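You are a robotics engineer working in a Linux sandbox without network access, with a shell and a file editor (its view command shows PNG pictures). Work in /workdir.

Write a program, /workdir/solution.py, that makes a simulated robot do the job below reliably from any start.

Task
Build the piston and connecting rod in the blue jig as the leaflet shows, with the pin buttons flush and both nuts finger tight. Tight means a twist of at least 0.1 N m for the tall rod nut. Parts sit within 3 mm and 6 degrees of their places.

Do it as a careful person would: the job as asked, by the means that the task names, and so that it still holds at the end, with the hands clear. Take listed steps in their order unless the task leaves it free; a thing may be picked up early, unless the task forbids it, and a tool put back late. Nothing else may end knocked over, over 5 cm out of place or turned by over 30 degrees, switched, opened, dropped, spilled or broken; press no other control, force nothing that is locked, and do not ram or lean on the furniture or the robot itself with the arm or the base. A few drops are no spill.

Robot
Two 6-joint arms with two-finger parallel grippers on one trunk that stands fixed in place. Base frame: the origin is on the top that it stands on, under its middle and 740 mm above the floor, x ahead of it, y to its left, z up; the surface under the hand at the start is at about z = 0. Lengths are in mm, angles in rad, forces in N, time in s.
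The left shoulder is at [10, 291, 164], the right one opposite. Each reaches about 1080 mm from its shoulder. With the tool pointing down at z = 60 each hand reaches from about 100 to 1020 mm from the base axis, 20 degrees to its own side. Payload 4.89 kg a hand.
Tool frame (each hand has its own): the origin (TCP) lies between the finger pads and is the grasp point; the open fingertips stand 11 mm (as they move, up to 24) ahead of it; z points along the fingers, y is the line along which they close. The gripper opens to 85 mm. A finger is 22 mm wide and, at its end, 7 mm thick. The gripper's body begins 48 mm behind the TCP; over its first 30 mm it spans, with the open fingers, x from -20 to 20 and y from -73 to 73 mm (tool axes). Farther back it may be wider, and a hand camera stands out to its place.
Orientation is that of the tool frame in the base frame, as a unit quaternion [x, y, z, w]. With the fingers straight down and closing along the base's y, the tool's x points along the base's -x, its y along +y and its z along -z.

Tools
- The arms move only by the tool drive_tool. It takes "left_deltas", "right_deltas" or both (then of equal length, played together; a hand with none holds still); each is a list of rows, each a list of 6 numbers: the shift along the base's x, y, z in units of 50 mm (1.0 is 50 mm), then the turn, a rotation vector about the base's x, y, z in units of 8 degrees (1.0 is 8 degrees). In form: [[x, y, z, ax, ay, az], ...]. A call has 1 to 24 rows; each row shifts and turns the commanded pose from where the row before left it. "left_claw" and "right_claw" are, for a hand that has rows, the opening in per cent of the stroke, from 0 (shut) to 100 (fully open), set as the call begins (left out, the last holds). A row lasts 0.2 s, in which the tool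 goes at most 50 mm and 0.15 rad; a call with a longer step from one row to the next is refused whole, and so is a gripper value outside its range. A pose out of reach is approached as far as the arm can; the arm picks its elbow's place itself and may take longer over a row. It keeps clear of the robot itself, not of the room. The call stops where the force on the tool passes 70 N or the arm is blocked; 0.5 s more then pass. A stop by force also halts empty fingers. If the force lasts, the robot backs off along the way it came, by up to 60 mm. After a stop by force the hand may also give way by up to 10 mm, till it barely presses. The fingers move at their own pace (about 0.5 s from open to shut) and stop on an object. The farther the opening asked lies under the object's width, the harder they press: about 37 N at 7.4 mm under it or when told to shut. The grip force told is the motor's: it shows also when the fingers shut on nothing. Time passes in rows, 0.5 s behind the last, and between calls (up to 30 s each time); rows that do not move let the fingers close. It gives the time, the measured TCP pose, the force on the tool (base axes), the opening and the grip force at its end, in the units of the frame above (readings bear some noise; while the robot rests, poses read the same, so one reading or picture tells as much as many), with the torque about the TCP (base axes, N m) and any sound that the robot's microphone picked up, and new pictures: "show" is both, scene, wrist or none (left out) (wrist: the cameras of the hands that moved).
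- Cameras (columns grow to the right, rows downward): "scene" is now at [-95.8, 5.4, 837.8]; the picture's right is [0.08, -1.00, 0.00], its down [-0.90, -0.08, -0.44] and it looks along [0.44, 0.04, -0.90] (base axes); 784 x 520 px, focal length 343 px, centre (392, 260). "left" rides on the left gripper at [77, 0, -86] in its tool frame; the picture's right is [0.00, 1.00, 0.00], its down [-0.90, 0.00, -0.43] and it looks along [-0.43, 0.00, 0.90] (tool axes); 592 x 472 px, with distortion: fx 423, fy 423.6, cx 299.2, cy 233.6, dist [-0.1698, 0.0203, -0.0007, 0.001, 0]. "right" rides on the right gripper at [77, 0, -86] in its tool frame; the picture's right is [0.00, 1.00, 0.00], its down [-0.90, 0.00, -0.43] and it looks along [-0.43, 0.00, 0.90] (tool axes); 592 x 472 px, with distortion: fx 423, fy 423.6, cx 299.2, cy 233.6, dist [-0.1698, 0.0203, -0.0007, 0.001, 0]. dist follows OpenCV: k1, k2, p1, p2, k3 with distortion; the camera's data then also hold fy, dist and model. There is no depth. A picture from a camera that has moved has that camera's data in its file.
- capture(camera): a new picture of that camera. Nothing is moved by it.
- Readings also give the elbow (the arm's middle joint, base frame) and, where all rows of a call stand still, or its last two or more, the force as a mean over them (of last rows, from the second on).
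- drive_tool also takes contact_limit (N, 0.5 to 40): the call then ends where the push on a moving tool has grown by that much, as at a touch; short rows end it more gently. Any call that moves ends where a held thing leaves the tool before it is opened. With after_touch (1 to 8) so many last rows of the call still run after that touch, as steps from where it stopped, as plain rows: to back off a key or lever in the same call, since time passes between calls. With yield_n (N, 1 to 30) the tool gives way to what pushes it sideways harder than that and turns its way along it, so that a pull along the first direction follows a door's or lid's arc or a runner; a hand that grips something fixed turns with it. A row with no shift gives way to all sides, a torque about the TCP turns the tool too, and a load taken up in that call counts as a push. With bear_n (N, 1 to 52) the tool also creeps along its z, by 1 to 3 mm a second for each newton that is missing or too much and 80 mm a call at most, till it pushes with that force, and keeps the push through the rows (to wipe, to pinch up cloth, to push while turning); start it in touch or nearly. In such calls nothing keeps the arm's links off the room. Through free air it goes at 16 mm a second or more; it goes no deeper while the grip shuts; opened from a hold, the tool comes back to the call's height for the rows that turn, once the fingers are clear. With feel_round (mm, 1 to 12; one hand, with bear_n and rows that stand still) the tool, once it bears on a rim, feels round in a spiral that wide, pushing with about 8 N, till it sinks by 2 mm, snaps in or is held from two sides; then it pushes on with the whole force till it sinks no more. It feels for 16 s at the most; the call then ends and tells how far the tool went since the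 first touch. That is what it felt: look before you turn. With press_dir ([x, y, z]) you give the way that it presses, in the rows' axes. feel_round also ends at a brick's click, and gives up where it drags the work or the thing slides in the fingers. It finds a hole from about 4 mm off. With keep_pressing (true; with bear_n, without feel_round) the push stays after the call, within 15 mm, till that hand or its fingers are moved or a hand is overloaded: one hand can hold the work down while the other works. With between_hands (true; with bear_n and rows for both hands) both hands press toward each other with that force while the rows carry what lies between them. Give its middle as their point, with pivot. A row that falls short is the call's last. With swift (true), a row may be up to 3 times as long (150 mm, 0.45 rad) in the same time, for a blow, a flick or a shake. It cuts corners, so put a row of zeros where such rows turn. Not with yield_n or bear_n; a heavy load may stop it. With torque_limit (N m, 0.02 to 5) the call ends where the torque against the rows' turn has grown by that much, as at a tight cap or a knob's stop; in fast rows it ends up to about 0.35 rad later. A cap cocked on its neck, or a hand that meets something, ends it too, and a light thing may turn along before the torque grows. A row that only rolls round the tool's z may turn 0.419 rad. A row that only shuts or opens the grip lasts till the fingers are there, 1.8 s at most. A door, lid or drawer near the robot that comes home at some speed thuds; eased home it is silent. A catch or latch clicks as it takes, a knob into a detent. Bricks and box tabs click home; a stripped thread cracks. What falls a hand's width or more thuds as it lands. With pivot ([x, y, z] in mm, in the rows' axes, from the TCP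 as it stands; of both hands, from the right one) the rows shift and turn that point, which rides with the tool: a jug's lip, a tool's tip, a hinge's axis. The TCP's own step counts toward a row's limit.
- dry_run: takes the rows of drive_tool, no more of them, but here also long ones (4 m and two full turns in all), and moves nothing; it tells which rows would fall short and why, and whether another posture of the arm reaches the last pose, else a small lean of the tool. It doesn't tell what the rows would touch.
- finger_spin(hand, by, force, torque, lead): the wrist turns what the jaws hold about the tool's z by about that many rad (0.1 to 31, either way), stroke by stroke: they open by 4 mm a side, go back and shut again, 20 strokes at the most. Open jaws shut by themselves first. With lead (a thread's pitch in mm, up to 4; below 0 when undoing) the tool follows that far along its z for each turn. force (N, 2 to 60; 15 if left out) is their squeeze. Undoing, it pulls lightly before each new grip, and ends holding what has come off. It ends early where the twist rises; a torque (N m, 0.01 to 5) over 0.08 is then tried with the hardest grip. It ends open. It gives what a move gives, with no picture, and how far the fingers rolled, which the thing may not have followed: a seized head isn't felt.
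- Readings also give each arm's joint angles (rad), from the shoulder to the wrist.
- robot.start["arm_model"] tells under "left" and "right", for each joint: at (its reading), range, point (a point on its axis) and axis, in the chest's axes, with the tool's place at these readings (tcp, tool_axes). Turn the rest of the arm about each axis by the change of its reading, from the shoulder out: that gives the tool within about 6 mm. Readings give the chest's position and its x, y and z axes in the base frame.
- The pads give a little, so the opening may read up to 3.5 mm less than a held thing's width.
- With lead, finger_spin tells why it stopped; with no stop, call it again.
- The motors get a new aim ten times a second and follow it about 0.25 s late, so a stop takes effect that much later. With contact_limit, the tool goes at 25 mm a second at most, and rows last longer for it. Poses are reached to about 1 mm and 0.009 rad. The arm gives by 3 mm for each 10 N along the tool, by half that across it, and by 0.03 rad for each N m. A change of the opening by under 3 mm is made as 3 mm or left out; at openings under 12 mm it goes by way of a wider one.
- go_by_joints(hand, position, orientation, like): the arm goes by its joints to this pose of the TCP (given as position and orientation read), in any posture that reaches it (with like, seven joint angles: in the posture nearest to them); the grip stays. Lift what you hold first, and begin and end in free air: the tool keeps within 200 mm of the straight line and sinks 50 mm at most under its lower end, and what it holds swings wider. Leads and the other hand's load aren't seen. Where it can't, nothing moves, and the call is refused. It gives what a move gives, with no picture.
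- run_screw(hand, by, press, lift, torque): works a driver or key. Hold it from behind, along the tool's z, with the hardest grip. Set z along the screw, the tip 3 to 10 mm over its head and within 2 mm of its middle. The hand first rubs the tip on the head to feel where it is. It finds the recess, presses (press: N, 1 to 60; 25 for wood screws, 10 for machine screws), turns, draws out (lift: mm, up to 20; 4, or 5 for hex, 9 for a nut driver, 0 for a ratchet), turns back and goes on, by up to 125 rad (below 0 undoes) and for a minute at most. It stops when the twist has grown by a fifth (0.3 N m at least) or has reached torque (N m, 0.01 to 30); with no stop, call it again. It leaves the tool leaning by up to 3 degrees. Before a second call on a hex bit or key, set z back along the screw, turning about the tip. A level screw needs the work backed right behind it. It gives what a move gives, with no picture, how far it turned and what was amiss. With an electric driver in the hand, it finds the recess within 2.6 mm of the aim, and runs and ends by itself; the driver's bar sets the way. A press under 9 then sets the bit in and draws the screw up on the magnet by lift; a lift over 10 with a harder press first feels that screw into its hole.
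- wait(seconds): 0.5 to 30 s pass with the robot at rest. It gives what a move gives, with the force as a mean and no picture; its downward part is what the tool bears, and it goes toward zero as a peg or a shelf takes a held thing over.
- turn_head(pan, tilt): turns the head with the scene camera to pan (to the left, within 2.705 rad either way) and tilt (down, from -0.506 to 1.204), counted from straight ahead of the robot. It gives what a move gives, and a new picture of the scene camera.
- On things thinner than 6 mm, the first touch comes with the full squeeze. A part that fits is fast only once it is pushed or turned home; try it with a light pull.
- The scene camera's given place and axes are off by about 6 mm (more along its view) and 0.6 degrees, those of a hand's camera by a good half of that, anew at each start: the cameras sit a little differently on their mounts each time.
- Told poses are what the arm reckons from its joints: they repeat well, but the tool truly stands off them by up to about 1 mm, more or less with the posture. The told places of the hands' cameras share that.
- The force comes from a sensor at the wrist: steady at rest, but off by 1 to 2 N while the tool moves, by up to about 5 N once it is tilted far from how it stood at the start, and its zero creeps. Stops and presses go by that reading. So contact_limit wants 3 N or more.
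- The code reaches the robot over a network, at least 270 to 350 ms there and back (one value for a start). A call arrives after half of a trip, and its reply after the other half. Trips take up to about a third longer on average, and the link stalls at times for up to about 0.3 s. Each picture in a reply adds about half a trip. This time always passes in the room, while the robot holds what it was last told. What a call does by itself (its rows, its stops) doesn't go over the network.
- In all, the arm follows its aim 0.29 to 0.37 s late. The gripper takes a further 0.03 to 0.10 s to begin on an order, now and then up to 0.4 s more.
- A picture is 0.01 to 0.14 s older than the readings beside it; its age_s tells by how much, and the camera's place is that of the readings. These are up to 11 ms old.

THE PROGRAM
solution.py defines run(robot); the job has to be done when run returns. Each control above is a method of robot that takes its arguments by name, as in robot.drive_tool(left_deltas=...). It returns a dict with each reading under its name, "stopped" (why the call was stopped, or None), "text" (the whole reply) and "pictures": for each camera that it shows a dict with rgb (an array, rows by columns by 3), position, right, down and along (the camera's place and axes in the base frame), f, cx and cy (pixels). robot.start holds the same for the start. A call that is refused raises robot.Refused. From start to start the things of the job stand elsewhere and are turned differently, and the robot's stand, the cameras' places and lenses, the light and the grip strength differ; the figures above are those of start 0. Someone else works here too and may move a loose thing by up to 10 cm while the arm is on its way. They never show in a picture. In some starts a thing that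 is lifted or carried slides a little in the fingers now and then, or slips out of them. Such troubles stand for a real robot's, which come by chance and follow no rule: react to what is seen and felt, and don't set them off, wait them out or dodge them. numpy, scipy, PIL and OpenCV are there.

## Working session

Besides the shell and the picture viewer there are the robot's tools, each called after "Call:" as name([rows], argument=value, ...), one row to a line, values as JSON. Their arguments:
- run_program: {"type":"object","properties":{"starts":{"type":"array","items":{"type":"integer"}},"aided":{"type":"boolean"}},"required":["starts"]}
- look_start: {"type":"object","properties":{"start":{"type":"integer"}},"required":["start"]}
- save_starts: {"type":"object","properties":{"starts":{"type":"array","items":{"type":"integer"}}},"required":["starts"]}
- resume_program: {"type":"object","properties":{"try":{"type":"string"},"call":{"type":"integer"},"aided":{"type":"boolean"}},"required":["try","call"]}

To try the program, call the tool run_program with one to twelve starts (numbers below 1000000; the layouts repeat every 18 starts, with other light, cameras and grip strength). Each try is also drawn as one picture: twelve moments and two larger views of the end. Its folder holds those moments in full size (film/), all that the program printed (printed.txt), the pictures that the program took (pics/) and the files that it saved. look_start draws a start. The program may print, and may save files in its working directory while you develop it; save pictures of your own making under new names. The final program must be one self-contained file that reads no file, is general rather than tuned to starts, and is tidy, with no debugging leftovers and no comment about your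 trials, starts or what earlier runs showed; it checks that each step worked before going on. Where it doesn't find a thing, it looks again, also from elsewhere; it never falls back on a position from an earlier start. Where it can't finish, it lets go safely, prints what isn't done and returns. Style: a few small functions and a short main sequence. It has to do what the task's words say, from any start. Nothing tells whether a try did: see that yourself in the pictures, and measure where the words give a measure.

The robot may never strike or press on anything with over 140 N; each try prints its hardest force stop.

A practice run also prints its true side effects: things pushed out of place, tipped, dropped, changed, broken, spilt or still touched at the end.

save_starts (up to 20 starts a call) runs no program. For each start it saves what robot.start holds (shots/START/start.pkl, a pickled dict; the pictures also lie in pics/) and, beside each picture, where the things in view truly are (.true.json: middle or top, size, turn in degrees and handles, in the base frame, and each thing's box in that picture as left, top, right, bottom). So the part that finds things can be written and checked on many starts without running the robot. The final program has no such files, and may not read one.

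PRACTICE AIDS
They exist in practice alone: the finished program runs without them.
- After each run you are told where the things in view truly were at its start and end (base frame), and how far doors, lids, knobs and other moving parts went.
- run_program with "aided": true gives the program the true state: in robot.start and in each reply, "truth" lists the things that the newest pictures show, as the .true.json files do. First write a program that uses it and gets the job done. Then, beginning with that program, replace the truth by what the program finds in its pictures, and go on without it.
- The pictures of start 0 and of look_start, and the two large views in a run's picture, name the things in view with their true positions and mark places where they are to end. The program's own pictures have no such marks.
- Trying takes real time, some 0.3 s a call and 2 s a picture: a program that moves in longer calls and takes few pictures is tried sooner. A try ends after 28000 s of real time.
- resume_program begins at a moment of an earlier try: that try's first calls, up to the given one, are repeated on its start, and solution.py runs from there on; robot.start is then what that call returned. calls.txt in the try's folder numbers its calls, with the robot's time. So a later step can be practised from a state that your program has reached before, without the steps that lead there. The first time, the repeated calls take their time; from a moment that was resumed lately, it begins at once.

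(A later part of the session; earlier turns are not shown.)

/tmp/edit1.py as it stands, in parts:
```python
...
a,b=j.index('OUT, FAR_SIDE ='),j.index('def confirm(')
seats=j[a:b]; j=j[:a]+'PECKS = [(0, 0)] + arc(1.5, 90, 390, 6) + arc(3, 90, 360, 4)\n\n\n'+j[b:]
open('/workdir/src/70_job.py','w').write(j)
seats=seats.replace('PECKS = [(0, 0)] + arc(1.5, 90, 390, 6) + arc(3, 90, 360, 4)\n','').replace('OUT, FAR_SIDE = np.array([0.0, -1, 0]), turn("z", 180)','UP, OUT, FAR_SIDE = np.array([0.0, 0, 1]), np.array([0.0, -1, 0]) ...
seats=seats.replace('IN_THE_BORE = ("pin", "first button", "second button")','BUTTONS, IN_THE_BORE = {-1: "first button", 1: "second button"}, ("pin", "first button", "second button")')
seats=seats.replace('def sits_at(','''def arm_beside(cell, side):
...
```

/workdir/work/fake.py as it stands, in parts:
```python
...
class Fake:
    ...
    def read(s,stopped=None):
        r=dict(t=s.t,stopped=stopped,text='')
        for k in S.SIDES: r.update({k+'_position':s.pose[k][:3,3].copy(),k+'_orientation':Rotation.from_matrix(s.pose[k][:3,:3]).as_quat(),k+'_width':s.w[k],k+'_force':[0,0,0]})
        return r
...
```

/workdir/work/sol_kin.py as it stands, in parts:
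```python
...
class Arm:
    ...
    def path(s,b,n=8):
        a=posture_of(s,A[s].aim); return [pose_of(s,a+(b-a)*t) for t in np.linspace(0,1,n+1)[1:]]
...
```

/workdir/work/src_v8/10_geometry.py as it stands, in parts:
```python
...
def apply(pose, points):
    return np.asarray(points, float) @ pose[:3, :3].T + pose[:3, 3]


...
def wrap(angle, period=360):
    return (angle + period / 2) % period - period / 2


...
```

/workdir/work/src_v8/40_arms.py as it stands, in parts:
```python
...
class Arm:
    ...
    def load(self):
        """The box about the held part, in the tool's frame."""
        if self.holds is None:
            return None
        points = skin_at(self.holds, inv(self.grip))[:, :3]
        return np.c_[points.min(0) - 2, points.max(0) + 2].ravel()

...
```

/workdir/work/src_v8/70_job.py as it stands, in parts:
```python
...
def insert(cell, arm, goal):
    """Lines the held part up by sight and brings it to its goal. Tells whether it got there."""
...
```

```bash
cd /workdir && awk '$1>373 && $1<398' runs/032_start87/moves.txt | cut -c1-260; echo; awk '$1>398 && $1<424' runs/032_start89/moves.txt | cut -c1-260;  echo; awk '$1>315 && $1<336' runs/032_start72/moves.txt | cut -c1-260
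```

```text
 373.1 right n8 [272.0 -91.3 81.2 | -119.1 119.1 15.8] miss (0.13 -0.50 -0.08 0.19 -0.08 -0.05) F (-0.70 0.00 0.40) w 14.0   BORE pis 0.4 pin 0.4 but -49.6 but 51.4
 375.0 right n1 [268.7 -89.9 81.2 | -118.6 119.6 15.6] miss (0.44 -0.04 -0.78 0.15 -0.10 -0.06) F (-0.50 -0.30 -0.50) w 14.0   BORE pis 0.4 pin 0.4 but -49.6 but 50.4
 376.2 right n1 [267.9 -89.6 82.4 | -118.9 119.9 15.2] miss (-0.36 0.26 0.42 -0.33 -0.10 -0.06) F (-0.10 -0.60 -0.50) w 14.0   BORE pis 0.4 pin 0.4 but -49.6 but 50.4
 377.3 right n1 [267.9 -89.7 82.3 | -119.0 120.0 15.2] miss (-0.36 0.16 0.32 -0.41 -0.02 -0.05) F (-0.20 -0.30 -0.70) w 14.0   BORE pis 0.4 pin 0.4 but -49.6 but 50.4
 381.8 right n18 [268.9 -61.2 81.5 | -118.7 119.9 15.1] miss (0.66 -5.3 -0.48 -0.18 -0.25 -0.16) F (0.20 -0.80 -0.20) w 14.0 {'contact_limit': 7} stopped in row 18 (right hand): the force on the tool change BORE pis -0.6 pin -7.6 but -49.6 but 21.4
 383.7 left n1 [271.6 50.2 80.6 | 119.2 120.4 -14.7] miss (0.28 -0.39 0.58 -0.09 -0.01 -0.08) F (0.90 0.70 0.10) w 14.0   BORE pis -0.6 pin -7.6 but -48.6 but 21.4
 384.8 left n1 [271.5 50.4 79.5 | 119.2 120.4 -14.7] miss (0.18 -0.19 -0.52 -0.09 -0.01 -0.08) F (1.2 1.0 -0.70) w 14.0   BORE pis -0.6 pin -7.6 but -48.6 but 21.4
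 389.3 left n18 [271.3 22.2 80.3 | 119.2 120.4 -14.7] miss (-0.05 5.6 0.28 -0.09 -0.01 -0.08) F (1.5 3.0 -0.20) w 14.0 {'contact_limit': 7} stopped in row 18 (left hand): the force on the tool changed BORE pis 0.4 pin -1.6 but -20.6 but 22.4
 390.6 left n1 [271.3 22.2 80.2 | 119.2 120.4 -14.7] miss (0.00 0.00 -0.10 0.00 0.00 0.00) F (1.2 1.4 0.20) w 22.4   BORE pis 0.4 pin -1.6 but 22.4
 393.3 left n9 [271.1 32.4 118.8 | 119.1 120.3 -14.7] miss (-0.10 0.48 -0.30 -0.08 -0.08 0.01) F (0.80 0.80 -0.60) w 22.4 {'contact_limit': 25}  BORE pis 0.4 pin -1.6 but 22.4
 395.5 right n6 [269.1 -91.2 82.4 | -118.7 119.7 15.6] miss (0.84 -1.3 0.42 0.25 0.23 0.11) F (-0.50 0.60 -0.50) w 14.0 {'contact_limit': 25}  BORE pis 0.4 pin -1.6 but 51.4
 396.8 left n1 [271.1 32.3 118.8 | 119.2 120.4 -14.7] miss (-0.10 0.38 -0.30 0.00 0.00 0.00) F (1.4 0.80 -0.50) w 40.4   BORE pis 0.4 pin -1.6 but 51.4

 399.1 right n2 [275.4 -226.9 139.6 | -128.1 106.8 21.1] miss (-0.40 -0.42 -0.45 -0.19 0.02 0.04) F (0.10 0.30 -2.2) w 14.1   BORE pis 0.7 pin 0.7 but -50.3
 401.5 right n7 [272.0 -90.3 81.5 | -119.0 119.3 15.6] miss (0.56 0.11 0.17 0.12 -0.14 -0.15) F (-0.10 0.60 -2.1) w 14.1   BORE pis 0.7 pin 0.7 but -51.3 but 49.7
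 403.6 right n1 [268.6 -89.7 80.4 | -119.0 119.3 15.6] miss (0.34 -0.32 0.16 0.14 -0.15 -0.05) F (0.20 0.00 -1.7) w 14.1   BORE pis 0.7 pin 0.7 but -51.3 but 49.7
 408.2 right n19 [268.5 -62.1 80.5 | -119.2 119.7 16.0] miss (0.22 -6.7 0.26 -0.03 0.34 -0.07) F (0.60 -1.2 -1.9) w 14.1 {'contact_limit': 7} stopped in row 18 (right hand): the force on the tool change BORE pis -0.3 pin -7.3 but -51.3 but 21.7
 410.4 left n1 [272.1 51.0 80.9 | 119.9 118.9 -15.3] miss (0.13 0.31 -0.40 -0.08 -0.14 -0.11) F (-0.10 -0.40 -1.2) w 14.1   BORE pis -0.3 pin -7.3 but -50.3 but 21.7
 415.2 left n19 [271.9 22.5 80.6 | 119.9 118.9 -15.3] miss (-0.05 5.8 -0.70 -0.08 -0.14 -0.11) F (-0.30 1.1 -1.1) w 14.1 {'contact_limit': 7} stopped in row 19 (left hand): the force on the tool changed BORE pis 0.7 pin -2.3 but -21.3 but 22.7
 416.6 left n1 [272.0 22.4 80.8 | 119.9 118.9 -15.3] miss (0.10 -0.10 0.20 0.00 0.00 0.00) F (-0.50 -0.90 -1.3) w 22.9   BORE pis 0.7 pin -2.3 but 22.7
 419.3 left n8 [271.5 32.7 119.1 | 119.9 118.9 -15.3] miss (-0.39 0.04 -0.19 0.00 0.00 0.00) F (-0.80 -0.20 -1.7) w 22.9 {'contact_limit': 25}  BORE pis 0.7 pin -2.3 but 22.7
 421.5 right n6 [269.5 -90.1 80.9 | -119.2 119.7 16.0] miss (1.2 -0.72 0.66 0.00 0.00 0.00) F (-0.10 0.80 -1.6) w 14.1 {'contact_limit': 25}  BORE pis 0.7 pin -2.3 but 49.7
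 423.1 left n1 [271.6 32.9 119.6 | 119.9 118.9 -15.3] miss (-0.29 0.24 0.31 0.00 0.00 0.00) F (-0.60 -0.40 -1.3) w 39.7   BORE pis 0.7 pin -2.3 but 49.7

 315.1 right n6 [272.2 -91.0 81.7 | -119.1 119.0 15.6] miss (0.07 -0.28 0.40 0.21 -0.25 0.08) F (0.00 -0.20 0.00) w 14.1   BORE pis 1.4 pin 0.4 but -51.6 but 51.4
 316.8 right n1 [269.1 -89.9 80.5 | -118.9 118.8 16.1] miss (0.07 0.60 -0.31 -0.41 -0.17 -0.01) F (0.10 0.40 -0.30) w 14.1   BORE pis 1.4 pin 0.4 but -51.6 but 50.4
 317.9 right n1 [269.2 -90.9 80.5 | -118.7 118.7 17.1] miss (0.17 -0.40 -0.31 0.17 0.24 -0.03) F (0.40 0.10 -0.30) w 14.1   BORE pis 1.4 pin 0.4 but -51.6 but 51.4
 322.3 right n19 [268.5 -62.0 81.2 | -118.8 118.4 16.4] miss (-0.55 -5.5 0.39 0.01 -0.26 0.06) F (0.30 -1.0 -0.60) w 14.1 {'contact_limit': 7} stopped in row 18 (right hand): the force on the tool change BORE pis -0.6 pin -6.6 but -51.6 but 22.4
 324.1 left n1 [273.4 50.4 80.6 | 119.7 119.0 -15.8] miss (-0.03 0.45 -0.38 -0.01 0.11 0.26) F (-1.3 -0.50 -1.1) w 13.6   BORE pis -0.6 pin -6.6 but -49.6 but 22.4
 328.4 left n19 [273.4 24.5 80.4 | 120.3 118.6 -15.8] miss (-0.02 8.6 -0.58 0.07 0.13 -0.23) F (-1.6 0.00 -1.1) w 13.6 {'contact_limit': 7} stopped in row 18 (left hand): the force on the tool changed BORE pis 0.4 pin -5.6 but -23.6 but 24.4
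 329.7 left n1 [273.5 24.6 80.4 | 120.3 118.6 -15.7] miss (0.10 0.10 0.00 0.08 -0.08 0.01) F (-1.2 -0.40 -0.90) w 21.6   BORE pis 0.4 pin -5.6 but -24.6 but 24.4
 332.2 left n8 [273.4 34.9 119.6 | 120.3 118.6 -15.8] miss (-0.24 0.13 0.54 -0.04 0.04 -0.01) F (-1.1 -0.60 -1.0) w 21.6 {'contact_limit': 25}  BORE pis 0.4 pin -5.6 but -24.6 but 24.4
 334.3 right n6 [269.1 -92.0 80.5 | -118.9 118.8 16.1] miss (0.07 -1.5 -0.31 -0.41 0.09 -0.07) F (-0.10 0.00 -0.20) w 14.1 {'contact_limit': 25}  BORE pis 0.4 pin -5.6 but -24.6 but 53.4
 335.5 left n1 [273.4 34.9 119.4 | 120.3 118.6 -15.7] miss (-0.24 0.13 0.34 0.04 -0.04 0.01) F (-1.0 -0.50 -1.3) w 40.3   BORE pis 0.4 pin -5.6 but -24.6 but 53.4
```

```bash
cd /workdir && cat > work/rel.py <<'EOF'
import glob,re
for d in sorted(glob.glob('/workdir/runs/032_*')):
    L=open(d+'/moves.txt').read().splitlines()
    G=open(d+'/log.txt').read().splitlines()
    feeds={l.split()[0]:l for l in G if ' feed ' in l and 'button' in l}
    for i,l in enumerate(L[:-2]):
        t=l.split()[0]
        if t in feeds:
            w=float(re.search(r' w ([\d.]+)',L[i+1]).group(1)); b=lambda l:l.split('BORE')[1] if 'BORE' in l else ''
            F=lambda l:float(re.search(r'F \(([^)]*)\)',l).group(1).split()[1])
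            rel=w>20 and L[i+1].split()[1]==l.split()[1]
            f=re.search(r'feed (\w+) button (\([^)]*\)) (\S+)',feeds[t])
            print(d[-2:],t,f.group(1)[:3],f.group(2),f.group(3),'dF %.1f'%(F(l)-F(L[i-1])),b(l),('=> '+b(L[i+1])) if rel else '')
EOF
python work/rel.py
```

```text
72 322.3 sec (0.00 0.00 0.00) -2.50 dF -1.1  pis -0.6 pin -6.6 but -51.6 but 22.4 
72 328.4 fir (0.00 0.00 0.00) 0.55 dF 0.5  pis 0.4 pin -5.6 but -23.6 but 24.4 =>  pis 0.4 pin -5.6 but -24.6 but 24.4
72 355.8 sec (0.00 0.00 0.00) -1.41 dF -0.8  pis 1.4 pin 6.4 but -12.6 but 24.4 =>  pis 1.4 pin 6.4 but -12.6 but 25.4
72 870.3 fir (0.00 0.00 0.00) -2.02 dF 1.4  pis 0.4 pin -3.6 but -21.6 =>  pis 0.4 pin -3.6 but -23.6
74 460.0 sec (0.00 0.00 0.00) -2.19 dF 1.7  pis -0.6 pin -6.6 but -49.6 but 21.4 
74 466.4 fir (0.00 0.00 0.00) -1.65 dF -0.7  pis 0.4 pin -1.6 but -20.6 but 22.4 =>  pis 0.4 pin -1.6 but 22.4
74 548.9 sec (0.00 0.00 0.00) -3.87 dF 1.4  pis -0.6 pin -6.6 but -50.6 but 21.4 
74 556.2 fir (0.00 0.00 0.00) 11.59 dF -0.1  pis 0.4 pin -5.6 but -35.6 but 22.4 
74 560.4 fir (0.02 -0.00 1.5) 1.39 dF 0.2  pis 0.4 pin 4.4 but -24.6 but 23.4 =>  pis 0.4 pin 4.4 but 23.4
74 892.6 sec (0.00 0.00 0.00) -1.94 dF 0.9  pis -0.6 pin -6.6 but -48.6 but 22.4 
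74 898.4 fir (0.00 0.00 0.00) 1.88 dF -0.5  pis -0.6 pin -5.6 but -23.6 but 24.4 =>  pis -0.6 pin -5.6 but -25.6 but 24.4
74 928.2 sec (0.00 0.00 0.00) -0.43 dF 1.8  pis 1.4 pin 6.4 but -12.6 but 25.4 =>  pis 1.4 pin 6.4 but -11.6 but 26.4
77 549.8 sec (0.00 0.00 0.00) 0.05 dF -2.5  pis -1.2 pin -7.2 but -51.2 but 22.8 
77 555.7 fir (0.00 0.00 0.00) 0.47 dF 1.3  pis -1.2 pin -6.2 but -24.2 but 23.8 =>  pis -1.2 pin -6.2 but -25.2 but 23.8
77 586.0 sec (0.00 0.00 0.00) 1.17 dF -0.8  pis -0.2 pin 4.8 but -13.2 but 23.8 =>  pis -0.2 pin 5.8 but -13.2 but 24.8
78 423.8 sec (0.00 0.00 0.00) -0.91 dF -0.6  pis -0.8 pin -6.8 but -50.8 but 22.2 
78 430.2 fir (0.00 0.00 0.00) 1.04 dF 0.3  pis -0.8 pin -5.8 but -23.8 but 24.2 =>  pis -0.8 pin -5.8 but -24.8 but 24.2
78 459.7 sec (0.00 0.00 0.00) 0.65 dF -1.1  pis 1.2 pin 6.2 but -12.8 but 24.2 =>  pis 1.2 pin 6.2 but -12.8 but 25.2
79 427.4 sec (0.00 0.00 0.00) -0.95 dF -1.0  pis -1.4 pin -7.4 but -52.4 but 22.6 
79 435.0 fir (0.00 0.00 0.00) -0.98 dF 1.0  pis -0.4 pin -6.4 but -24.4 but 23.6 =>  pis -0.4 pin -6.4 but -25.4 but 23.6
79 465.8 sec (0.00 0.00 0.00) 2.23 dF -1.2  pis 0.6 pin 6.6 but -12.4 but 25.6 
79 469.1 sec (0.02 0.00 1.5) 0.63 dF -1.0  pis -0.4 pin 5.6 but -13.4 but 23.6 =>  pis -0.4 pin 5.6 but -13.4 but 25.6
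80 421.7 sec (0.00 0.00 0.00) -0.25 dF -0.3  pis -1.7 pin -7.7 but -53.7 but 22.3 
80 430.5 fir (0.00 0.00 0.00) -1.56 dF 2.2  pis 0.3 pin -6.7 but -25.7 but 23.3 =>  pis -0.7 pin -6.7 but -26.7 but 23.3
80 458.8 sec (0.00 0.00 0.00) 1.26 dF -0.2  pis 0.3 pin 5.3 but -13.7 but 24.3 =>  pis 0.3 pin 5.3 but -13.7 but 24.3
84 459.8 sec (0.00 0.00 0.00) -1.23 dF -1.6  pis -0.2 pin -6.2 but -50.2 but 22.8 
84 467.6 fir (0.00 0.00 0.00) 0.75 dF 0.0  pis 0.8 pin -3.2 but -23.2 but 22.8 =>  pis 0.8 pin -3.2 but -24.2 but 23.8
84 496.0 sec (0.00 0.00 0.00) 12.39 dF -1.5  pis 0.8 pin 7.8 but -11.2 but 36.8 
84 499.5 sec (0.01 0.00 1.5) 10.89 dF -1.0  pis 0.8 pin 5.8 but -12.2 but 35.8 
84 503.0 sec (1.3 -0.00 0.74) 9.49 dF -0.5  pis -0.2 pin 4.8 but -14.2 but 33.8 
84 506.4 sec (1.3 -0.00 -0.76) 7.99 dF -1.5  pis -0.2 pin 2.8 but -15.2 but 32.8 
84 510.0 sec (-0.01 -0.00 -1.5) 5.89 dF -0.4  pis -0.2 pin 3.8 but -15.2 but 30.8 
84 514.2 sec (-1.3 0.00 -0.74) -2.41 dF -2.6  pis -0.2 pin 3.8 but -15.2 but 22.8 =>  pis -0.2 pin 3.8 but -15.2 but 23.8
84 1220.5 sec (0.00 0.00 0.00) 1.70 dF -1.0  pis -0.2 pin 6.8 but -12.2 but 25.8 =>  pis -0.2 pin 6.8 but -11.2 but 26.8
86 355.9 sec (0.00 0.00 0.00) -1.34 dF -2.0  pis -2.0 pin -8.0 but -52.0 but 21.0 
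86 363.5 fir (0.00 0.00 0.00) 0.60 dF 0.9  pis -1.0 pin -7.0 but -26.0 but 23.0 =>  pis -1.0 pin -7.0 but -26.0 but 23.0
86 396.1 sec (0.00 0.00 0.00) 1.72 dF -2.3  pis -0.0 pin 6.0 but -13.0 but 25.0 =>  pis -0.0 pin 6.0 but -12.0 but 26.0
87 381.8 sec (0.00 0.00 0.00) -2.66 dF -0.5  pis -0.6 pin -7.6 but -49.6 but 21.4 
87 389.3 fir (0.00 0.00 0.00) -2.39 dF 2.0  pis 0.4 pin -1.6 but -20.6 but 22.4 =>  pis 0.4 pin -1.6 but 22.4
87 516.4 sec (0.00 0.00 0.00) -1.20 dF -1.4  pis -0.6 pin -6.6 but -50.6 but 23.4 
87 522.7 fir (0.00 0.00 0.00) -0.33 dF 1.1  pis -0.6 pin -4.6 but -23.6 but 24.4 =>  pis -0.6 pin -5.6 but -24.6 but 24.4
87 553.2 sec (0.00 0.00 0.00) -0.17 dF -2.0  pis 0.4 pin 5.4 but -13.6 but 24.4 =>  pis 0.4 pin 6.4 but -12.6 but 26.4
89 408.2 sec (0.00 0.00 0.00) -1.28 dF -1.2  pis -0.3 pin -7.3 but -51.3 but 21.7 
89 415.2 fir (0.00 0.00 0.00) -2.19 dF 1.5  pis 0.7 pin -2.3 but -21.3 but 22.7 =>  pis 0.7 pin -2.3 but 22.7
89 587.3 sec (0.00 0.00 0.00) 4.36 dF 0.2  pis 0.7 pin -2.3 but 28.7 
89 591.2 sec (0.01 0.00 1.5) -2.44 dF -1.8  pis -0.3 pin -2.3 but 21.7 =>  pis -0.3 pin -2.3 but 24.7
89 743.6 fir (0.00 0.00 0.00) -0.96 dF 1.7  pis 0.7 pin -4.3 but 14.7 but -23.3 =>  pis 0.7 pin -4.3 but 14.7 but -24.3
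```

```bash
cd /workdir && cat > work/rel2.py <<'EOF'
import glob,re,pickle,sys,numpy as np
sys.path.insert(0,'/workdir'); import solution as S
for d in sorted(glob.glob('/workdir/runs/032_*')):
    G=open(d+'/log.txt').read().splitlines(); M={l.split()[0]:l for l in open(d+'/moves.txt')}
    pic=None; sight=[]
    for l in G:
        if ' pic ' in l: pic=int(l.split()[2])
        if ' sighted piston' in l: sight.append(re.search(r'\[([^]]*)\]',l).group(1))
        if ' feed first button (0.00 0.00 0.00)' in l:
            v=pickle.load(open(d+'/views/%03d.pkl'%pic,'rb')); J=np.linalg.inv(v['things']['jig'])
            if 'second button' in v['built']: continue
            s=' '.join('%s(%.1f %.1f %.1f y%d t%d)'%(t['name'].split()[-1][:3],*S.apply(J,t['centre']),S.wrap(t['yaw'],90),t['tilt']) for t in v['truth'] if t['name'] in('new piston','gudgeon pin','pin button') and 'centre' in t and S.apply(J,t['centre'])[1]>-30)
            h=[k for k in v['poses'] if k!=v['side']][0]
            print(d[-2:],s,'helper x %.1f'%(J@v['poses'][h])[0,3],'sight',[ ' '.join(np.array(x.split())[[0,1,6]]) for x in sight[-2:]],'->',re.search(r'pin (\S+)',M[l.split()[0]].split('BORE')[1]).group(1))
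EOF
python work/rel2.py
```

```text
72 pis(0.2 -0.6 60.0 y-3 t0) pin(0.2 -6.6 63.0 y-2 t4) but(4.2 22.4 64.0 y6 t90) helper x 3.6 sight ['0.1 -0.5 0.0', '-0.7 1.6 -0.7'] -> -5.6
74 pis(-1.0 -0.6 60.0 y0 t0) pin(-1.0 -6.6 63.0 y-1 t0) but(-0.0 21.4 62.0 y-4 t88) helper x 8.6 sight ['-0.5 -1.0 0.3', '-0.1 1.4 0.0'] -> -1.6
74 pis(-1.0 -0.6 60.0 y-2 t0) pin(-1.0 -6.6 63.0 y-2 t3) but(1.0 21.4 63.0 y-2 t89) helper x 9.5 sight ['0.4 0.6 -0.5', '0.3 1.4 -0.6'] -> -5.6
74 pis(-1.0 -0.6 60.0 y-2 t1) pin(-1.0 -6.6 63.0 y-2 t7) but(2.0 23.4 64.0 y0 t90) helper x 11.3 sight ['0.5 -1.3 -0.8', '0.1 1.5 -1.0'] -> -5.6
77 pis(-0.0 -1.2 60.0 y0 t0) pin(-0.0 -7.2 63.0 y0 t1) but(3.0 22.8 64.0 y-39 t90) helper x 2.6 sight ['-0.2 -1.0 0.6', '0.2 0.6 0.0'] -> -6.2
78 pis(-0.2 -0.8 60.0 y-3 t0) pin(-0.2 -6.8 63.0 y-3 t1) but(3.8 22.2 63.0 y-2 t89) helper x 3.6 sight ['-0.0 -1.5 -0.6', '0.4 1.2 0.6'] -> -5.8
79 pis(0.5 -1.4 60.0 y-2 t0) pin(0.5 -7.4 63.0 y-2 t0) but(5.6 22.6 63.0 y23 t88) helper x 4.2 sight ['0.4 -1.2 -0.3', '0.7 0.1 -0.3'] -> -6.4
80 pis(-0.2 -1.7 60.0 y-1 t0) pin(-0.2 -7.7 63.0 y-1 t1) but(3.7 22.3 63.0 y5 t89) helper x 2.9 sight ['0.2 -1.1 -0.1', '-0.1 0.9 0.7'] -> -6.7
84 pis(-0.9 -0.2 60.0 y-1 t1) pin(-0.9 -6.2 63.0 y-1 t6) but(1.1 22.8 64.0 y-2 t89) helper x 3.4 sight ['-0.2 -1.0 -0.6', '-0.1 1.5 -0.1'] -> -3.2
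86 pis(-1.1 -2.0 60.0 y-3 t1) pin(-1.1 -8.0 63.0 y-2 t10) but(3.8 21.0 64.0 y-3 t89) helper x 3.5 sight ['-0.1 -1.1 -0.3', '-0.2 0.8 -0.6'] -> -7.0
87 pis(-0.2 -0.6 60.0 y-2 t0) pin(-0.2 -7.6 63.0 y-2 t5) but(1.8 21.4 63.0 y-2 t89) helper x 2.9 sight ['0.2 -0.9 -0.5', '-0.0 0.6 0.6'] -> -1.6
87 pis(-0.2 -0.6 60.0 y-1 t0) pin(-0.2 -6.6 63.0 y-1 t6) but(3.8 23.4 63.0 y-2 t89) helper x 4.6 sight ['1.0 -0.6 -0.8', '0.3 1.1 0.5'] -> -4.6
89 pis(-0.5 -0.3 60.0 y-2 t0) pin(-0.5 -7.3 63.0 y-2 t21) but(1.5 21.7 62.0 y-28 t88) helper x 3.0 sight ['0.1 -1.0 -0.1', '-0.2 1.1 -0.3'] -> -2.3
```

```bash
cd /workdir; wc -l src/*.py; cat src/70_job.py
```

```text
   174 src/10_geometry.py
   127 src/20_models.py
   184 src/25_robot.py
   163 src/30_vision.py
   246 src/35_search.py
   247 src/40_arms.py
   128 src/50_find.py
    60 src/55_seats.py
   190 src/60_plan.py
   490 src/70_job.py
    46 src/90_main.py
    94 src/dev.py
  2149 total


# ---------------------------------------------------------------- taking and putting

PECKS = [(0, 0)] + arc(1.5, 90, 390, 6) + arc(3, 90, 360, 4)


def confirm(cell, name, view):
    """Fits a part anew in a close view, by way of its holder if it is in one. Raises a setback if it is gone."""
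    for thing in ([KEPT[name][0]] if name in cell.kept else []) + [name]:
        shape, pose = cell.shape(thing), cell.things[thing]
        cover = cell.solid(without=[thing] + cell.parts_in(thing))
        if len(outline(view, shape.at(pose), cover)[0]) < 25:
            continue
        spread = (0.7, 0.7, 0.2, 0.01, 0.01, 1.5) if thing in cell.kept else (3, 3, 0.3, 0.01, 0.01, 6)
        pose, quality = refit(shape, pose, [view], spread, cover, level_pivot(shape, pose), LEVEL, 5)
        note("confirm", thing, inv(cell.things[thing]) @ pose, quality)  # dev
        if quality < 0.33:
            cell.forget(thing)
            raise Setback(f"the {thing} is not where it was")
        cell.place(thing, pose)


def post_of(cell, name):
    """The board in whose post a button still sits, else None."""
    if kind_of(name) == "button":
        board, seat = KEPT[name]
        return board if apart(cell.last_seen[board] @ seat, cell.things[name])[0] < 10 else None


def draw_out(cell, arm, board):
    """Draws the held button out of its post, with a wiggle if the light board is seen to come along."""
    name, start, shape = arm.holds, arm.aim, cell.shape(board)
    for wiggle in (0, 4):
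        was, stem = cell.last_seen[board], arm.aim @ inv(arm.grip) @ shift(y=11)
        about = frame(stem[:3, 3], was[:3, :3])
        arm.move([about @ shift(0, -1.5 * k, -0.5 * (not wiggle)) @ turn("z", wiggle * np.sin(k * np.pi / 3))
                  @ inv(about) @ arm.aim for k in range(13)], contact_limit=20)
        cover = cell.solid(without=[board] + cell.parts_in(board))
        cell.place(board, refit(shape, was, [cell.look(arm)], FLAT, cover, level_pivot(shape, was), LEVEL, 20)[0])
        drawn = -(inv(cell.things[board] @ KEPT[name][1]) @ arm.pose @ inv(arm.grip))[1, 3]
        note("draw out", drawn, inv(was) @ cell.things[board], arm.reading[arm.side + "_force"])  # dev
        if drawn > 15:
            return
    arm.move([start], 4, contact_limit=20)
    arm.holds, arm.exit = None, start @ shift(z=-HOVER)
    cell.kept.append(name)
    cell.forget(board)
    raise Setback(f"the {name} sticks in its post")


def take(cell, name, goals, arms, least=0.3):
    """Picks a part up so that it can go to one of the goals. Gives the arm, or None if there is no such grasp."""
    board = post_of(cell, name)
    way_out = frame(18 * cell.last_seen[board][:3, :3] @ OUT if board else 15 * UP)
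    for arm, grasp, goal in islice(plans(cell, name, goals, arms, least), 30):
        tool, end = cell.things[name] @ grasp.pose, goal.pose @ grasp.pose
        free = way_out @ tool
        then = [tool, free, raised(free, 280), frame(goal.way) @ end, end]
        if travel(cell, arm, tool @ shift(z=-HOVER), grasp.opening, then):
            break
    else:
        return None
    note("take", name, arm.side, grasp.pose, grasp.opening, grasp.cost, tilts([cell.things[name], goal.pose], [grasp], 180).ravel())  # dev
    arm.exit = arm.aim
    confirm(cell, name, cell.look(arm))
    tool = cell.things[name] @ grasp.pose
    cell.forget(name)
    arm.settle(tool @ shift(z=-HOVER))
    if not arm.glide([tool], 5, contact_limit=9):
        arm.settle(tool)
    if apart(arm.pose, tool)[0] > 2.5:
        raise Setback(f"the fingers are held up on their way to the {name}")
    arm.set_jaws(0)
    if abs(arm.width - grasp.width) > 2.4:
        arm.set_jaws(grasp.opening)
        raise Setback(f"the fingers missed the {name}")
    arm.holds, arm.grip, arm.span, arm.exit = name, grasp.pose, arm.width, None
    if board:
        draw_out(cell, arm, board)
    else:
        arm.move([way_out @ tool], 4, contact_limit=20)
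    return arm


def check_hold(cell, arm):
    """Raises a setback if the part has left the fingers."""
    if arm.holds is not None and arm.width < 5:
        name, arm.holds = arm.holds, None
        cell.last_seen[name] = shift(*arm.pose[:2, 3])
        raise Setback(f"the {name} slipped out of the fingers")


def grip_seen(cell, arm, view):
    """The grip on the held part as the hand's own camera shows it, for the part may have slid.

    The picture tells little along the line of sight, so there the slide is taken to be downward."""
    shape, held, pivot = shape_of(arm.holds), view.tool @ inv(arm.grip), arm.grip @ shift(z=18)
    here, lower = (refit(shape, shift(z=-drop) @ held, [view], (1.5, 0.2, 1.5, 0.7, 3, 0.7), cell.solid(), pivot,
                         view.tool[:3, [0, 2]].T, 6) for drop in (0, 10))
    pose, quality = lower if lower[1] > here[1] + 0.07 else here
    was, now = apply(held, middle(shape)), apply(pose, middle(shape))
    sight, weights = unit(now - view.eye), np.array([4, 4, 0.04])
    depth = (was - now) * weights @ sight / (sight * weights @ sight + (arm.width / 60) ** 4)
    note("in hand", arm.holds, step_between(held @ pivot, pose @ pivot), "->", now + depth * sight - was, quality)  # dev
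    return inv(frame(depth * sight) @ pose) @ view.tool if quality > 0.25 else arm.grip


def sighted(cell, view, guides, held=Shape()):
    """The shift from where the guides are known to be to where this view has them."""
    if not guides:
        return np.eye(4)
    error, quality = refit(cell.solid(guides), np.eye(4), [view], (1.5, 1.5, 0.3, 0.01, 0.01, 2.5),
                           cell.solid(without=guides) + held, frame(cell.things[guides[0]][:3, 3]), LEVEL, 3)
    note("sighted", guides[0], inv(cell.things[guides[0]]) @ error @ cell.things[guides[0]], quality)  # dev
    return error if quality > 0.25 else np.eye(4)


def inspect(cell, arm, name, goal):
    """Notes where a part that was just let go is seen, provided that it is seen near its goal."""
    view, shape = cell.look(arm), shape_of(name)
    view.pose = inv(sighted(cell, view, goal.guides, shape.at(goal.pose))) @ view.pose
    pose, quality = fit(shape, goal.pose, [view], (1, 1, 1, 2, 2, 2), cell.solid(), pivot=frame(middle(shape)))
    note("inspect", name, inv(goal.pose) @ pose, quality, evidence(shape, pose, [view], cell.solid()))  # dev
    if quality > 0.3:
        cell.place(name, pose)


def feed(arm, end, way):
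    """Feeds the held part against `way` till it stops, and a little to each side where that is short of the end.

    The longer this takes, the more it lets pass: on a lead-in, the part slides the rest by itself."""
    side = unit(np.cross(way, (0.01, 0.02, 1)))
    for count, aside in enumerate(np.array(PECKS) @ (side, np.cross(side, way))):
        start = frame(aside + way * ((arm.aim - end)[:3, 3] @ way)) @ end
        arm.glide([start, frame(aside - 8 * way) @ end], 2 + 2 * way[2], contact_limit=7)
        note("feed", arm.holds, aside, (arm.pose - end)[:3, 3] @ way, arm.reading[arm.side + "_force"], bore(arm.reading))  # dev
        if (arm.pose - end)[:3, 3] @ way < 2.2 + 0.3 * count or arm.width < 5:
            return True
        arm.glide([frame(3 * way) @ arm.aim])
    return False


def insert(cell, arm, goal):
    """Lines the held part up by sight and brings it to its goal. Tells whether it got there."""
    for _ in range(2):
        check_hold(cell, arm)
        view = cell.look(arm)
        arm.grip = grip_seen(cell, arm, view)
        if putting_cost(cell.room(arm, None), goal, arm.grip, arm.width, -1.5) == np.inf:
            note("slid too far", [cell.room(arm, s).clearance(goal.pose @ arm.grip @ shift(z=-z), arm.width) for s in (None, FAR_ASIDE) for z in (0, 40)])  # dev
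            return False
        end = sighted(cell, view, goal.guides, shape_of(arm.holds).at(view.tool @ inv(arm.grip))) @ goal.pose @ arm.grip
        end = disturbed(cell, end, unit(goal.way), goal)  # dev
        arm.exit = frame(goal.way) @ end
        arm.settle(arm.exit)
        if not goal.guides:
            arm.glide([shift(z=-10) @ end], 4, contact_limit=7)
        if not goal.guides or feed(arm, end, unit(goal.way)):
            check_hold(cell, arm)
            return True
        arm.back_off()
    note("does not go in")  # dev
    return False


def approach(cell, arm, goals):
    """Carries the held part to where it sets out for one of the goals. Gives that goal, or None."""
    for goal in islice(placings(cell, arm, goals), 10):
        end = goal.pose @ arm.grip
        if max(apart(arm.aim, frame(goal.way) @ end)) < 8 or travel(cell, arm, frame(goal.way) @ end, then=retreat(end)):
            return goal


def let_go(cell, arm, place):
    name, arm.holds, arm.exit = arm.holds, None, arm.aim @ shift(z=-HOVER)
    cell.last_seen[name] = place
    arm.set_jaws(arm.width + SPARE)
    arm.back_off()


def put(cell, arm, goal):
    """Brings the held part from where it sets out to its goal and lets it go. Tells whether it did."""
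    name = arm.holds
    if goal is None or not insert(cell, arm, goal):
        return False
    let_go(cell, arm, goal.pose)
    if goal.guides == ["piston"]:
        cell.place(name, frame(-6 * unit(goal.way)) @ goal.pose)
    elif goal.guides:
        inspect(cell, arm, name, goal)
    return True


def let_down(cell, arm):
    """Lowers the held part onto a free spot until it touches, however it hangs in the jaws, and lets it go."""
    size = norm(np.ptp(shape_of(arm.holds).triangles, axis=(0, 1)))
    for (spot, _), yaw in product(free_spots(cell, arm.holds), (0, 90, 270)):
        low = spot @ shift(z=tip_reach(0) + 3) @ turn("z", yaw) @ DOWN
        if travel(cell, arm, shift(z=size + 10) @ low, then=[low]):
            arm.glide([low], 5, contact_limit=5)
            return let_go(cell, arm, spot)
    raise Setback(f"there is nowhere to put the {arm.holds}")


def set_aside(cell, arm, goals=None):
    """Sets the held part down where it can well be taken anew."""
    cell.other(arm).back_off()
    if not put(cell, arm, approach(cell, arm, goals or spare_goals(cell, arm.holds))):
        let_down(cell, arm)


def recover(cell):
    """Notes what has slipped, loosens empty jaws and takes the hands out of tight places."""
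    for arm in cell.arms:
        with suppress(Setback):
            check_hold(cell, arm)
        if arm.holds is None and arm.opening == 0:
            arm.set_jaws(arm.width + 4)
        arm.back_off()


def empty_hands(cell):
    recover(cell)
    for arm in cell.arms:
        if arm.holds is not None:
            set_aside(cell, arm)


def know(cell, name):
    """Finds a part again if its place is not known."""
    if name in cell.things or cell.holder(name):
        return
    if name in cell.kept:
        find(cell, KEPT[name][0], [])
    else:
        haunts = [cell.last_seen[name]] + [goal_of(cell, name).pose] * (name not in IN_THE_BORE)
        if name in KEPT:
            haunts.append(cell.last_seen[KEPT[name][0]] @ KEPT[name][1])
        find(cell, name, [], haunts)


def lost(cell, name):
    """Notes that a part is not where it was built in, and gives the setback for that."""
    cell.built.remove(name)
    cell.forget(name)
    return Setback(f"the {name} is not in its place")


def is_seated(cell, name):
    if name in cell.things and name not in cell.built and sits_at(name, cell.things[name], goal_of(cell, name)):
        cell.place(name, goal_of(cell, name).pose)
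        cell.built.append(name)
    return name in cell.built


def rearrange(cell, name):
    """Moves a part that cannot be taken straight to its seat to where it can be taken better."""
    goals = spare_goals(cell, name)
    for least in (0.3, 0.3, -1.5):
        arm = take(cell, name, goals, cell.free_arms(), least)
        if arm is not None:
            return set_aside(cell, arm, goals)
        empty_hands(cell)
    cell.forget(KEPT[name][0] if name in cell.kept else name)
    raise Setback(f"the {name} cannot be taken")


def bring(cell, name):
    """Carries a part to where it sets out for its seat, and stays there. Gives the arm and the goal.

    Where that cannot be done, it makes it easier for the next attempt and raises a setback."""
    arms, goals = seating_arms(cell, name), [goal_of(cell, name)]
    arm = cell.holder(name) or take(cell, name, goals, arms)
    goal = approach(cell, arm, goals) if arm in arms else None
    if goal is not None:
        arm.busy = True
        return arm, goal
    if arm is None:
        rearrange(cell, name)
    else:
        set_aside(cell, arm)
    raise Setback(f"the {name} could not be brought to its seat")


def seat(cell, arm, goal):
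    """Puts the held part into its seat, or else aside. Tells whether it is seated."""
    name = arm.holds
    if not put(cell, arm, goal):
        set_aside(cell, arm)
    return is_seated(cell, name)


def install(cell, name):
    know(cell, name)
    return is_seated(cell, name) or seat(cell, *bring(cell, name))


# ---------------------------------------------------------------- pin and buttons

# Ways to push at the bore: the jaws' opening, how far the hand is set off sideways and how far it reaches in.
TO_THE_RIM, INTO_THE_BORE = (6, (0,), 0), (22, (-14.7, 14.7), 5.5)
FLUSH, OVERSHOOT = 26.5, 1.3


def mouth(cell, side):
    """The pose of a button that sits flush on this side."""
    return cell.things["jig"] @ turn("z", 90 + 90 * side) @ shift(0, -FLUSH, PIN_LEVEL)


def pushing_poses(opening, offsets, sink):
    """Yields a cost and the tool's pose at the bore's mouth, with the corners of the tips about `sink` inside."""
    for tilt, lean, flip, offset in product((15, 22, 30, 45), (0, -25, 25), (0, 180), offsets):
        corner = turn("y", lean) @ turn("x", 2 * tilt) @ shift(z=-sink) @ turn("x", -tilt) @ shift(offset, 0, -1)
        tool = corner @ turn("z", 90) @ DOWN @ shift(11, 0, -tip_reach(opening)) @ turn("z", flip)
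        yield abs(tilt - 30) + abs(lean) + flip / 4, tool


def press(cell, side, manner):
    """Pushes at what is in the bore on one side, with both fingertips or with the corner of one. The hand stays."""
    def tool(style, gap):
        return mouth(cell, side) @ shift(y=-gap) @ style

    def tightness(style):
        return 4 * room.crowding([tool(style, gap) for gap in (34, 15, -2)], manner[0], 1)

    arm = arm_beside(cell, side)
    room = cell.room(arm, without=IN_THE_BORE + ("piston",))
    for _, style in cheapest(pushing_poses(*manner), tightness):
        if travel(cell, arm, tool(style, 34), manner[0], [tool(style, 0)]):
            break
    else:
        raise Setback(f"the {arm.side} hand cannot reach the bore")
    arm.exit, arm.busy = tool(style, 34), True
    arm.settle(arm.exit)
    for force in (7, 12, 18):
        arm.glide([tool(style, -3)], 2, contact_limit=force)
        proud = (inv(mouth(cell, side)) @ (tool(style, 0) - arm.pose))[1, 3]
        note("press", side, manner[2], style, proud, arm.reading[arm.side + "_force"], arm.reading["stopped"] is not None, bore(arm.reading))  # dev
        if proud < force / 3.5 + 3 * (manner is TO_THE_RIM and cell.other(arm).busy):
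            return arm
    raise Setback("something stands out of the bore")


def fit_pin(cell):
    if not install(cell, "pin"):
        return False
    press(cell, -1, INTO_THE_BORE).back_off()
    cell.place("pin", cell.things["jig"] @ shift(z=PIN_LEVEL))
    return True


def check_button(cell, side, face):
    """Raises a setback unless the hand on this side sees brass, from where it is or else from beside the jig."""
    arm = arm_beside(cell, side)
    arm.set_jaws(40)
    cell.place(BUTTONS[side], face)
    if not (shows_brass(cell.look(arm), face) or any(
            shows_brass(view, face) for view in look_at(cell, face[:3, 3], 200, heading(face[:, 1]), 35))):
        raise lost(cell, BUTTONS[side])


def push_pin_over(cell, side):
    """Has the hand on this side push the pin up to the bore's other mouth, and stay against it.

    It pushes at its button if that is in, and else with that button's stem, held beside the pin's hole."""
    if BUTTONS[side] in cell.built:
        return press(cell, side, INTO_THE_BORE)
    know(cell, BUTTONS[side])
    arm, goal = bring(cell, BUTTONS[side])
    if not insert(cell, arm, goal._replace(pose=frame(3 * cell.things["jig"][:3, 0]) @ goal.pose)):
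        set_aside(cell, arm)
        raise Setback("the pin cannot be pushed over")
    return arm


def fit_button(cell, side):
    """A button tips out when it is let go unless its stem is well inside the pin, so the pin is pushed to meet it."""
    know(cell, BUTTONS[side])
    arm, goal = bring(cell, BUTTONS[side])
    helper = push_pin_over(cell, -side)
    if not seat(cell, arm, goal):
        return False
    helper.back_off()
    check_button(cell, side, goal.pose)
    return True


def fit_buttons(cell):
    """Fits the buttons that are missing and presses both flush.

    The first hand sinks its button a little too far, which the second makes good once the first has left."""
    if not all(name in cell.built or fit_button(cell, side) for side, name in BUTTONS.items()):
        return False
    first, second = (press(cell, side, TO_THE_RIM) for side in BUTTONS)
    first.back_off()
    second.glide([frame(OVERSHOOT * mouth(cell, 1)[:3, 1]) @ second.pose], contact_limit=7)
    note("centred", bore(second.reading))  # dev
    second.back_off()
    for side in BUTTONS:
        check_button(cell, side, mouth(cell, side))
    return True


# ---------------------------------------------------------------- nuts

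NUT_SEAT, TIP_LEVEL, NUT_OPENING, STROKE, TWIST = 171.7, 181.6, 17, 240, 0.17


def over(stud, yaw, level=TIP_LEVEL):
    """The tool's pose over a stud, with the fingertips at this level."""
    return frame((*stud[:2, 3], level), stud[:3, :3]) @ turn("z", yaw) @ DOWN @ shift(z=-tip_reach(13))


def roll(arm, stud, opening, start, end, levels):
    """Sets the jaws and rolls the hand about the stud, with the tips at one level before, two on the way, one after."""
    way = np.linspace((start, levels[1]), (end, levels[2]), 2 + int(abs(end - start) / 22))
    steps = [(start, levels[0])] * 2 + list(way) + [(end, levels[3])]
    return arm.drive([over(stud, *step) for step in steps], opening, **({} if opening else {"torque_limit": 0.3}))


def nut_height(cell, name, view, stud):
    """How far a nut stands over its seat."""
    seat = frame((*stud[:2, 3], NUT_SEAT))
    pose, quality = max((fit(SHAPES["nut"], seat @ shift(z=z) @ turn("z", yaw), [view], (0.3, 0.3, 1.5, 0.3, 0.3, 8),
                             cell.solid(without=[name])) for z, yaw in product((0, 2.5, 5, 7.5), (0, 20, 40))),
                        key=lambda result: result[1])
    note("nut height", inv(seat) @ pose, quality)  # dev
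    if quality < 0.3:
        raise lost(cell, name)
    cell.place(name, pose)
    return pose[2, 3] - NUT_SEAT


def hand_over(cell, name, stud):
    """Brings a hand over a nut so that it can roll through a whole stroke. Gives the arm and its yaw."""
    def unease(arm, yaw):
        middle_roll = abs(posture_of(arm.side, over(stud, yaw - STROKE / 2))[5])
        sweep = [over(stud, yaw - angle, 200) for angle in range(0, STROKE + 1, 40)]
        return middle_roll + rooms[arm].crowding(sweep, 25, -50) if middle_roll < 50 else np.inf

    rooms = {arm: cell.room(arm, without=[name]) for arm in cell.arms}
    starts = ((3 * effort(arm, stud[:3, 3]), arm, yaw) for arm in cell.arms for yaw in range(30, 360, 60))
    for _, arm, yaw in cheapest(starts, unease):
        if travel(cell, arm, over(stud, yaw, 222), 24, [over(stud, yaw - angle) for angle in (0, 120, 240)]):
            return arm, yaw
    raise Setback(f"no hand can turn the {name}")


def twist_tight(arm, start):
    """Turns a nut by one flat at a time, or by two once it resists. Tells whether the twist was reached."""
    flats = 1
    for _ in range(12):
        arm.reading = spin = arm.robot.finger_spin(hand=arm.side, by=flats * np.pi / 3, force=20, torque=TWIST,
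                                                   lead=THREAD_PITCH)
        arm.aim, arm.opening, flats = arm.pose, arm.width, min(int(spin.get("strokes", 1)), 2)
        note("spin", inv(start) @ arm.pose, repr(spin.get("strokes")), spin["text"].split("head pan")[-1][20:].replace("\n", "; "))  # dev
        arm.move([start])
        if "rose to the torque" in (spin["stopped"] or ""):
            return True
    return False


def tighten(cell, name):
    """Runs a nut down in long strokes, then twists it tight in short ones, which keep the fingers off the cap."""
    goal = goal_of(cell, name)
    arm, yaw = hand_over(cell, name, goal.pose @ turn("z", -30))
    view, guides = cell.look(arm), [part for part in goal.guides if part != name]
    stud = sighted(cell, view, guides, cell.solid([name])) @ goal.pose @ turn("z", -30)
    lead = THREAD_PITCH * STROKE / 360
    strokes = min(int((nut_height(cell, name, view, stud) - 0.4) / lead), 9)
    low, top, high = TIP_LEVEL, TIP_LEVEL + lead, TIP_LEVEL + 6
    arm.exit = over(stud, yaw, 222)
    arm.settle(arm.exit)
    arm.set_jaws(NUT_OPENING + 1)
    arm.move([over(stud, yaw, top)], 5, contact_limit=9)
    for _ in range(strokes):
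        if (roll(arm, stud, 0, yaw, yaw - STROKE, (top, top, low, low))
                or roll(arm, stud, NUT_OPENING, yaw - STROKE, yaw, (low, high, high, top))):
            raise Setback(f"the {name} binds")
    start = yaw - (yaw - 30) % 180
    roll(arm, stud, NUT_OPENING, yaw, start, (high, high, high, low))
    tight = twist_tight(arm, over(stud, start))
    arm.back_off()
    view = cell.look(arm)
    return nut_height(cell, name, view, sighted(cell, view, guides, cell.solid([name])) @ goal.pose) < 1.3 and tight


def fit_nut(cell, name):
    return install(cell, name) and tighten(cell, name)
```

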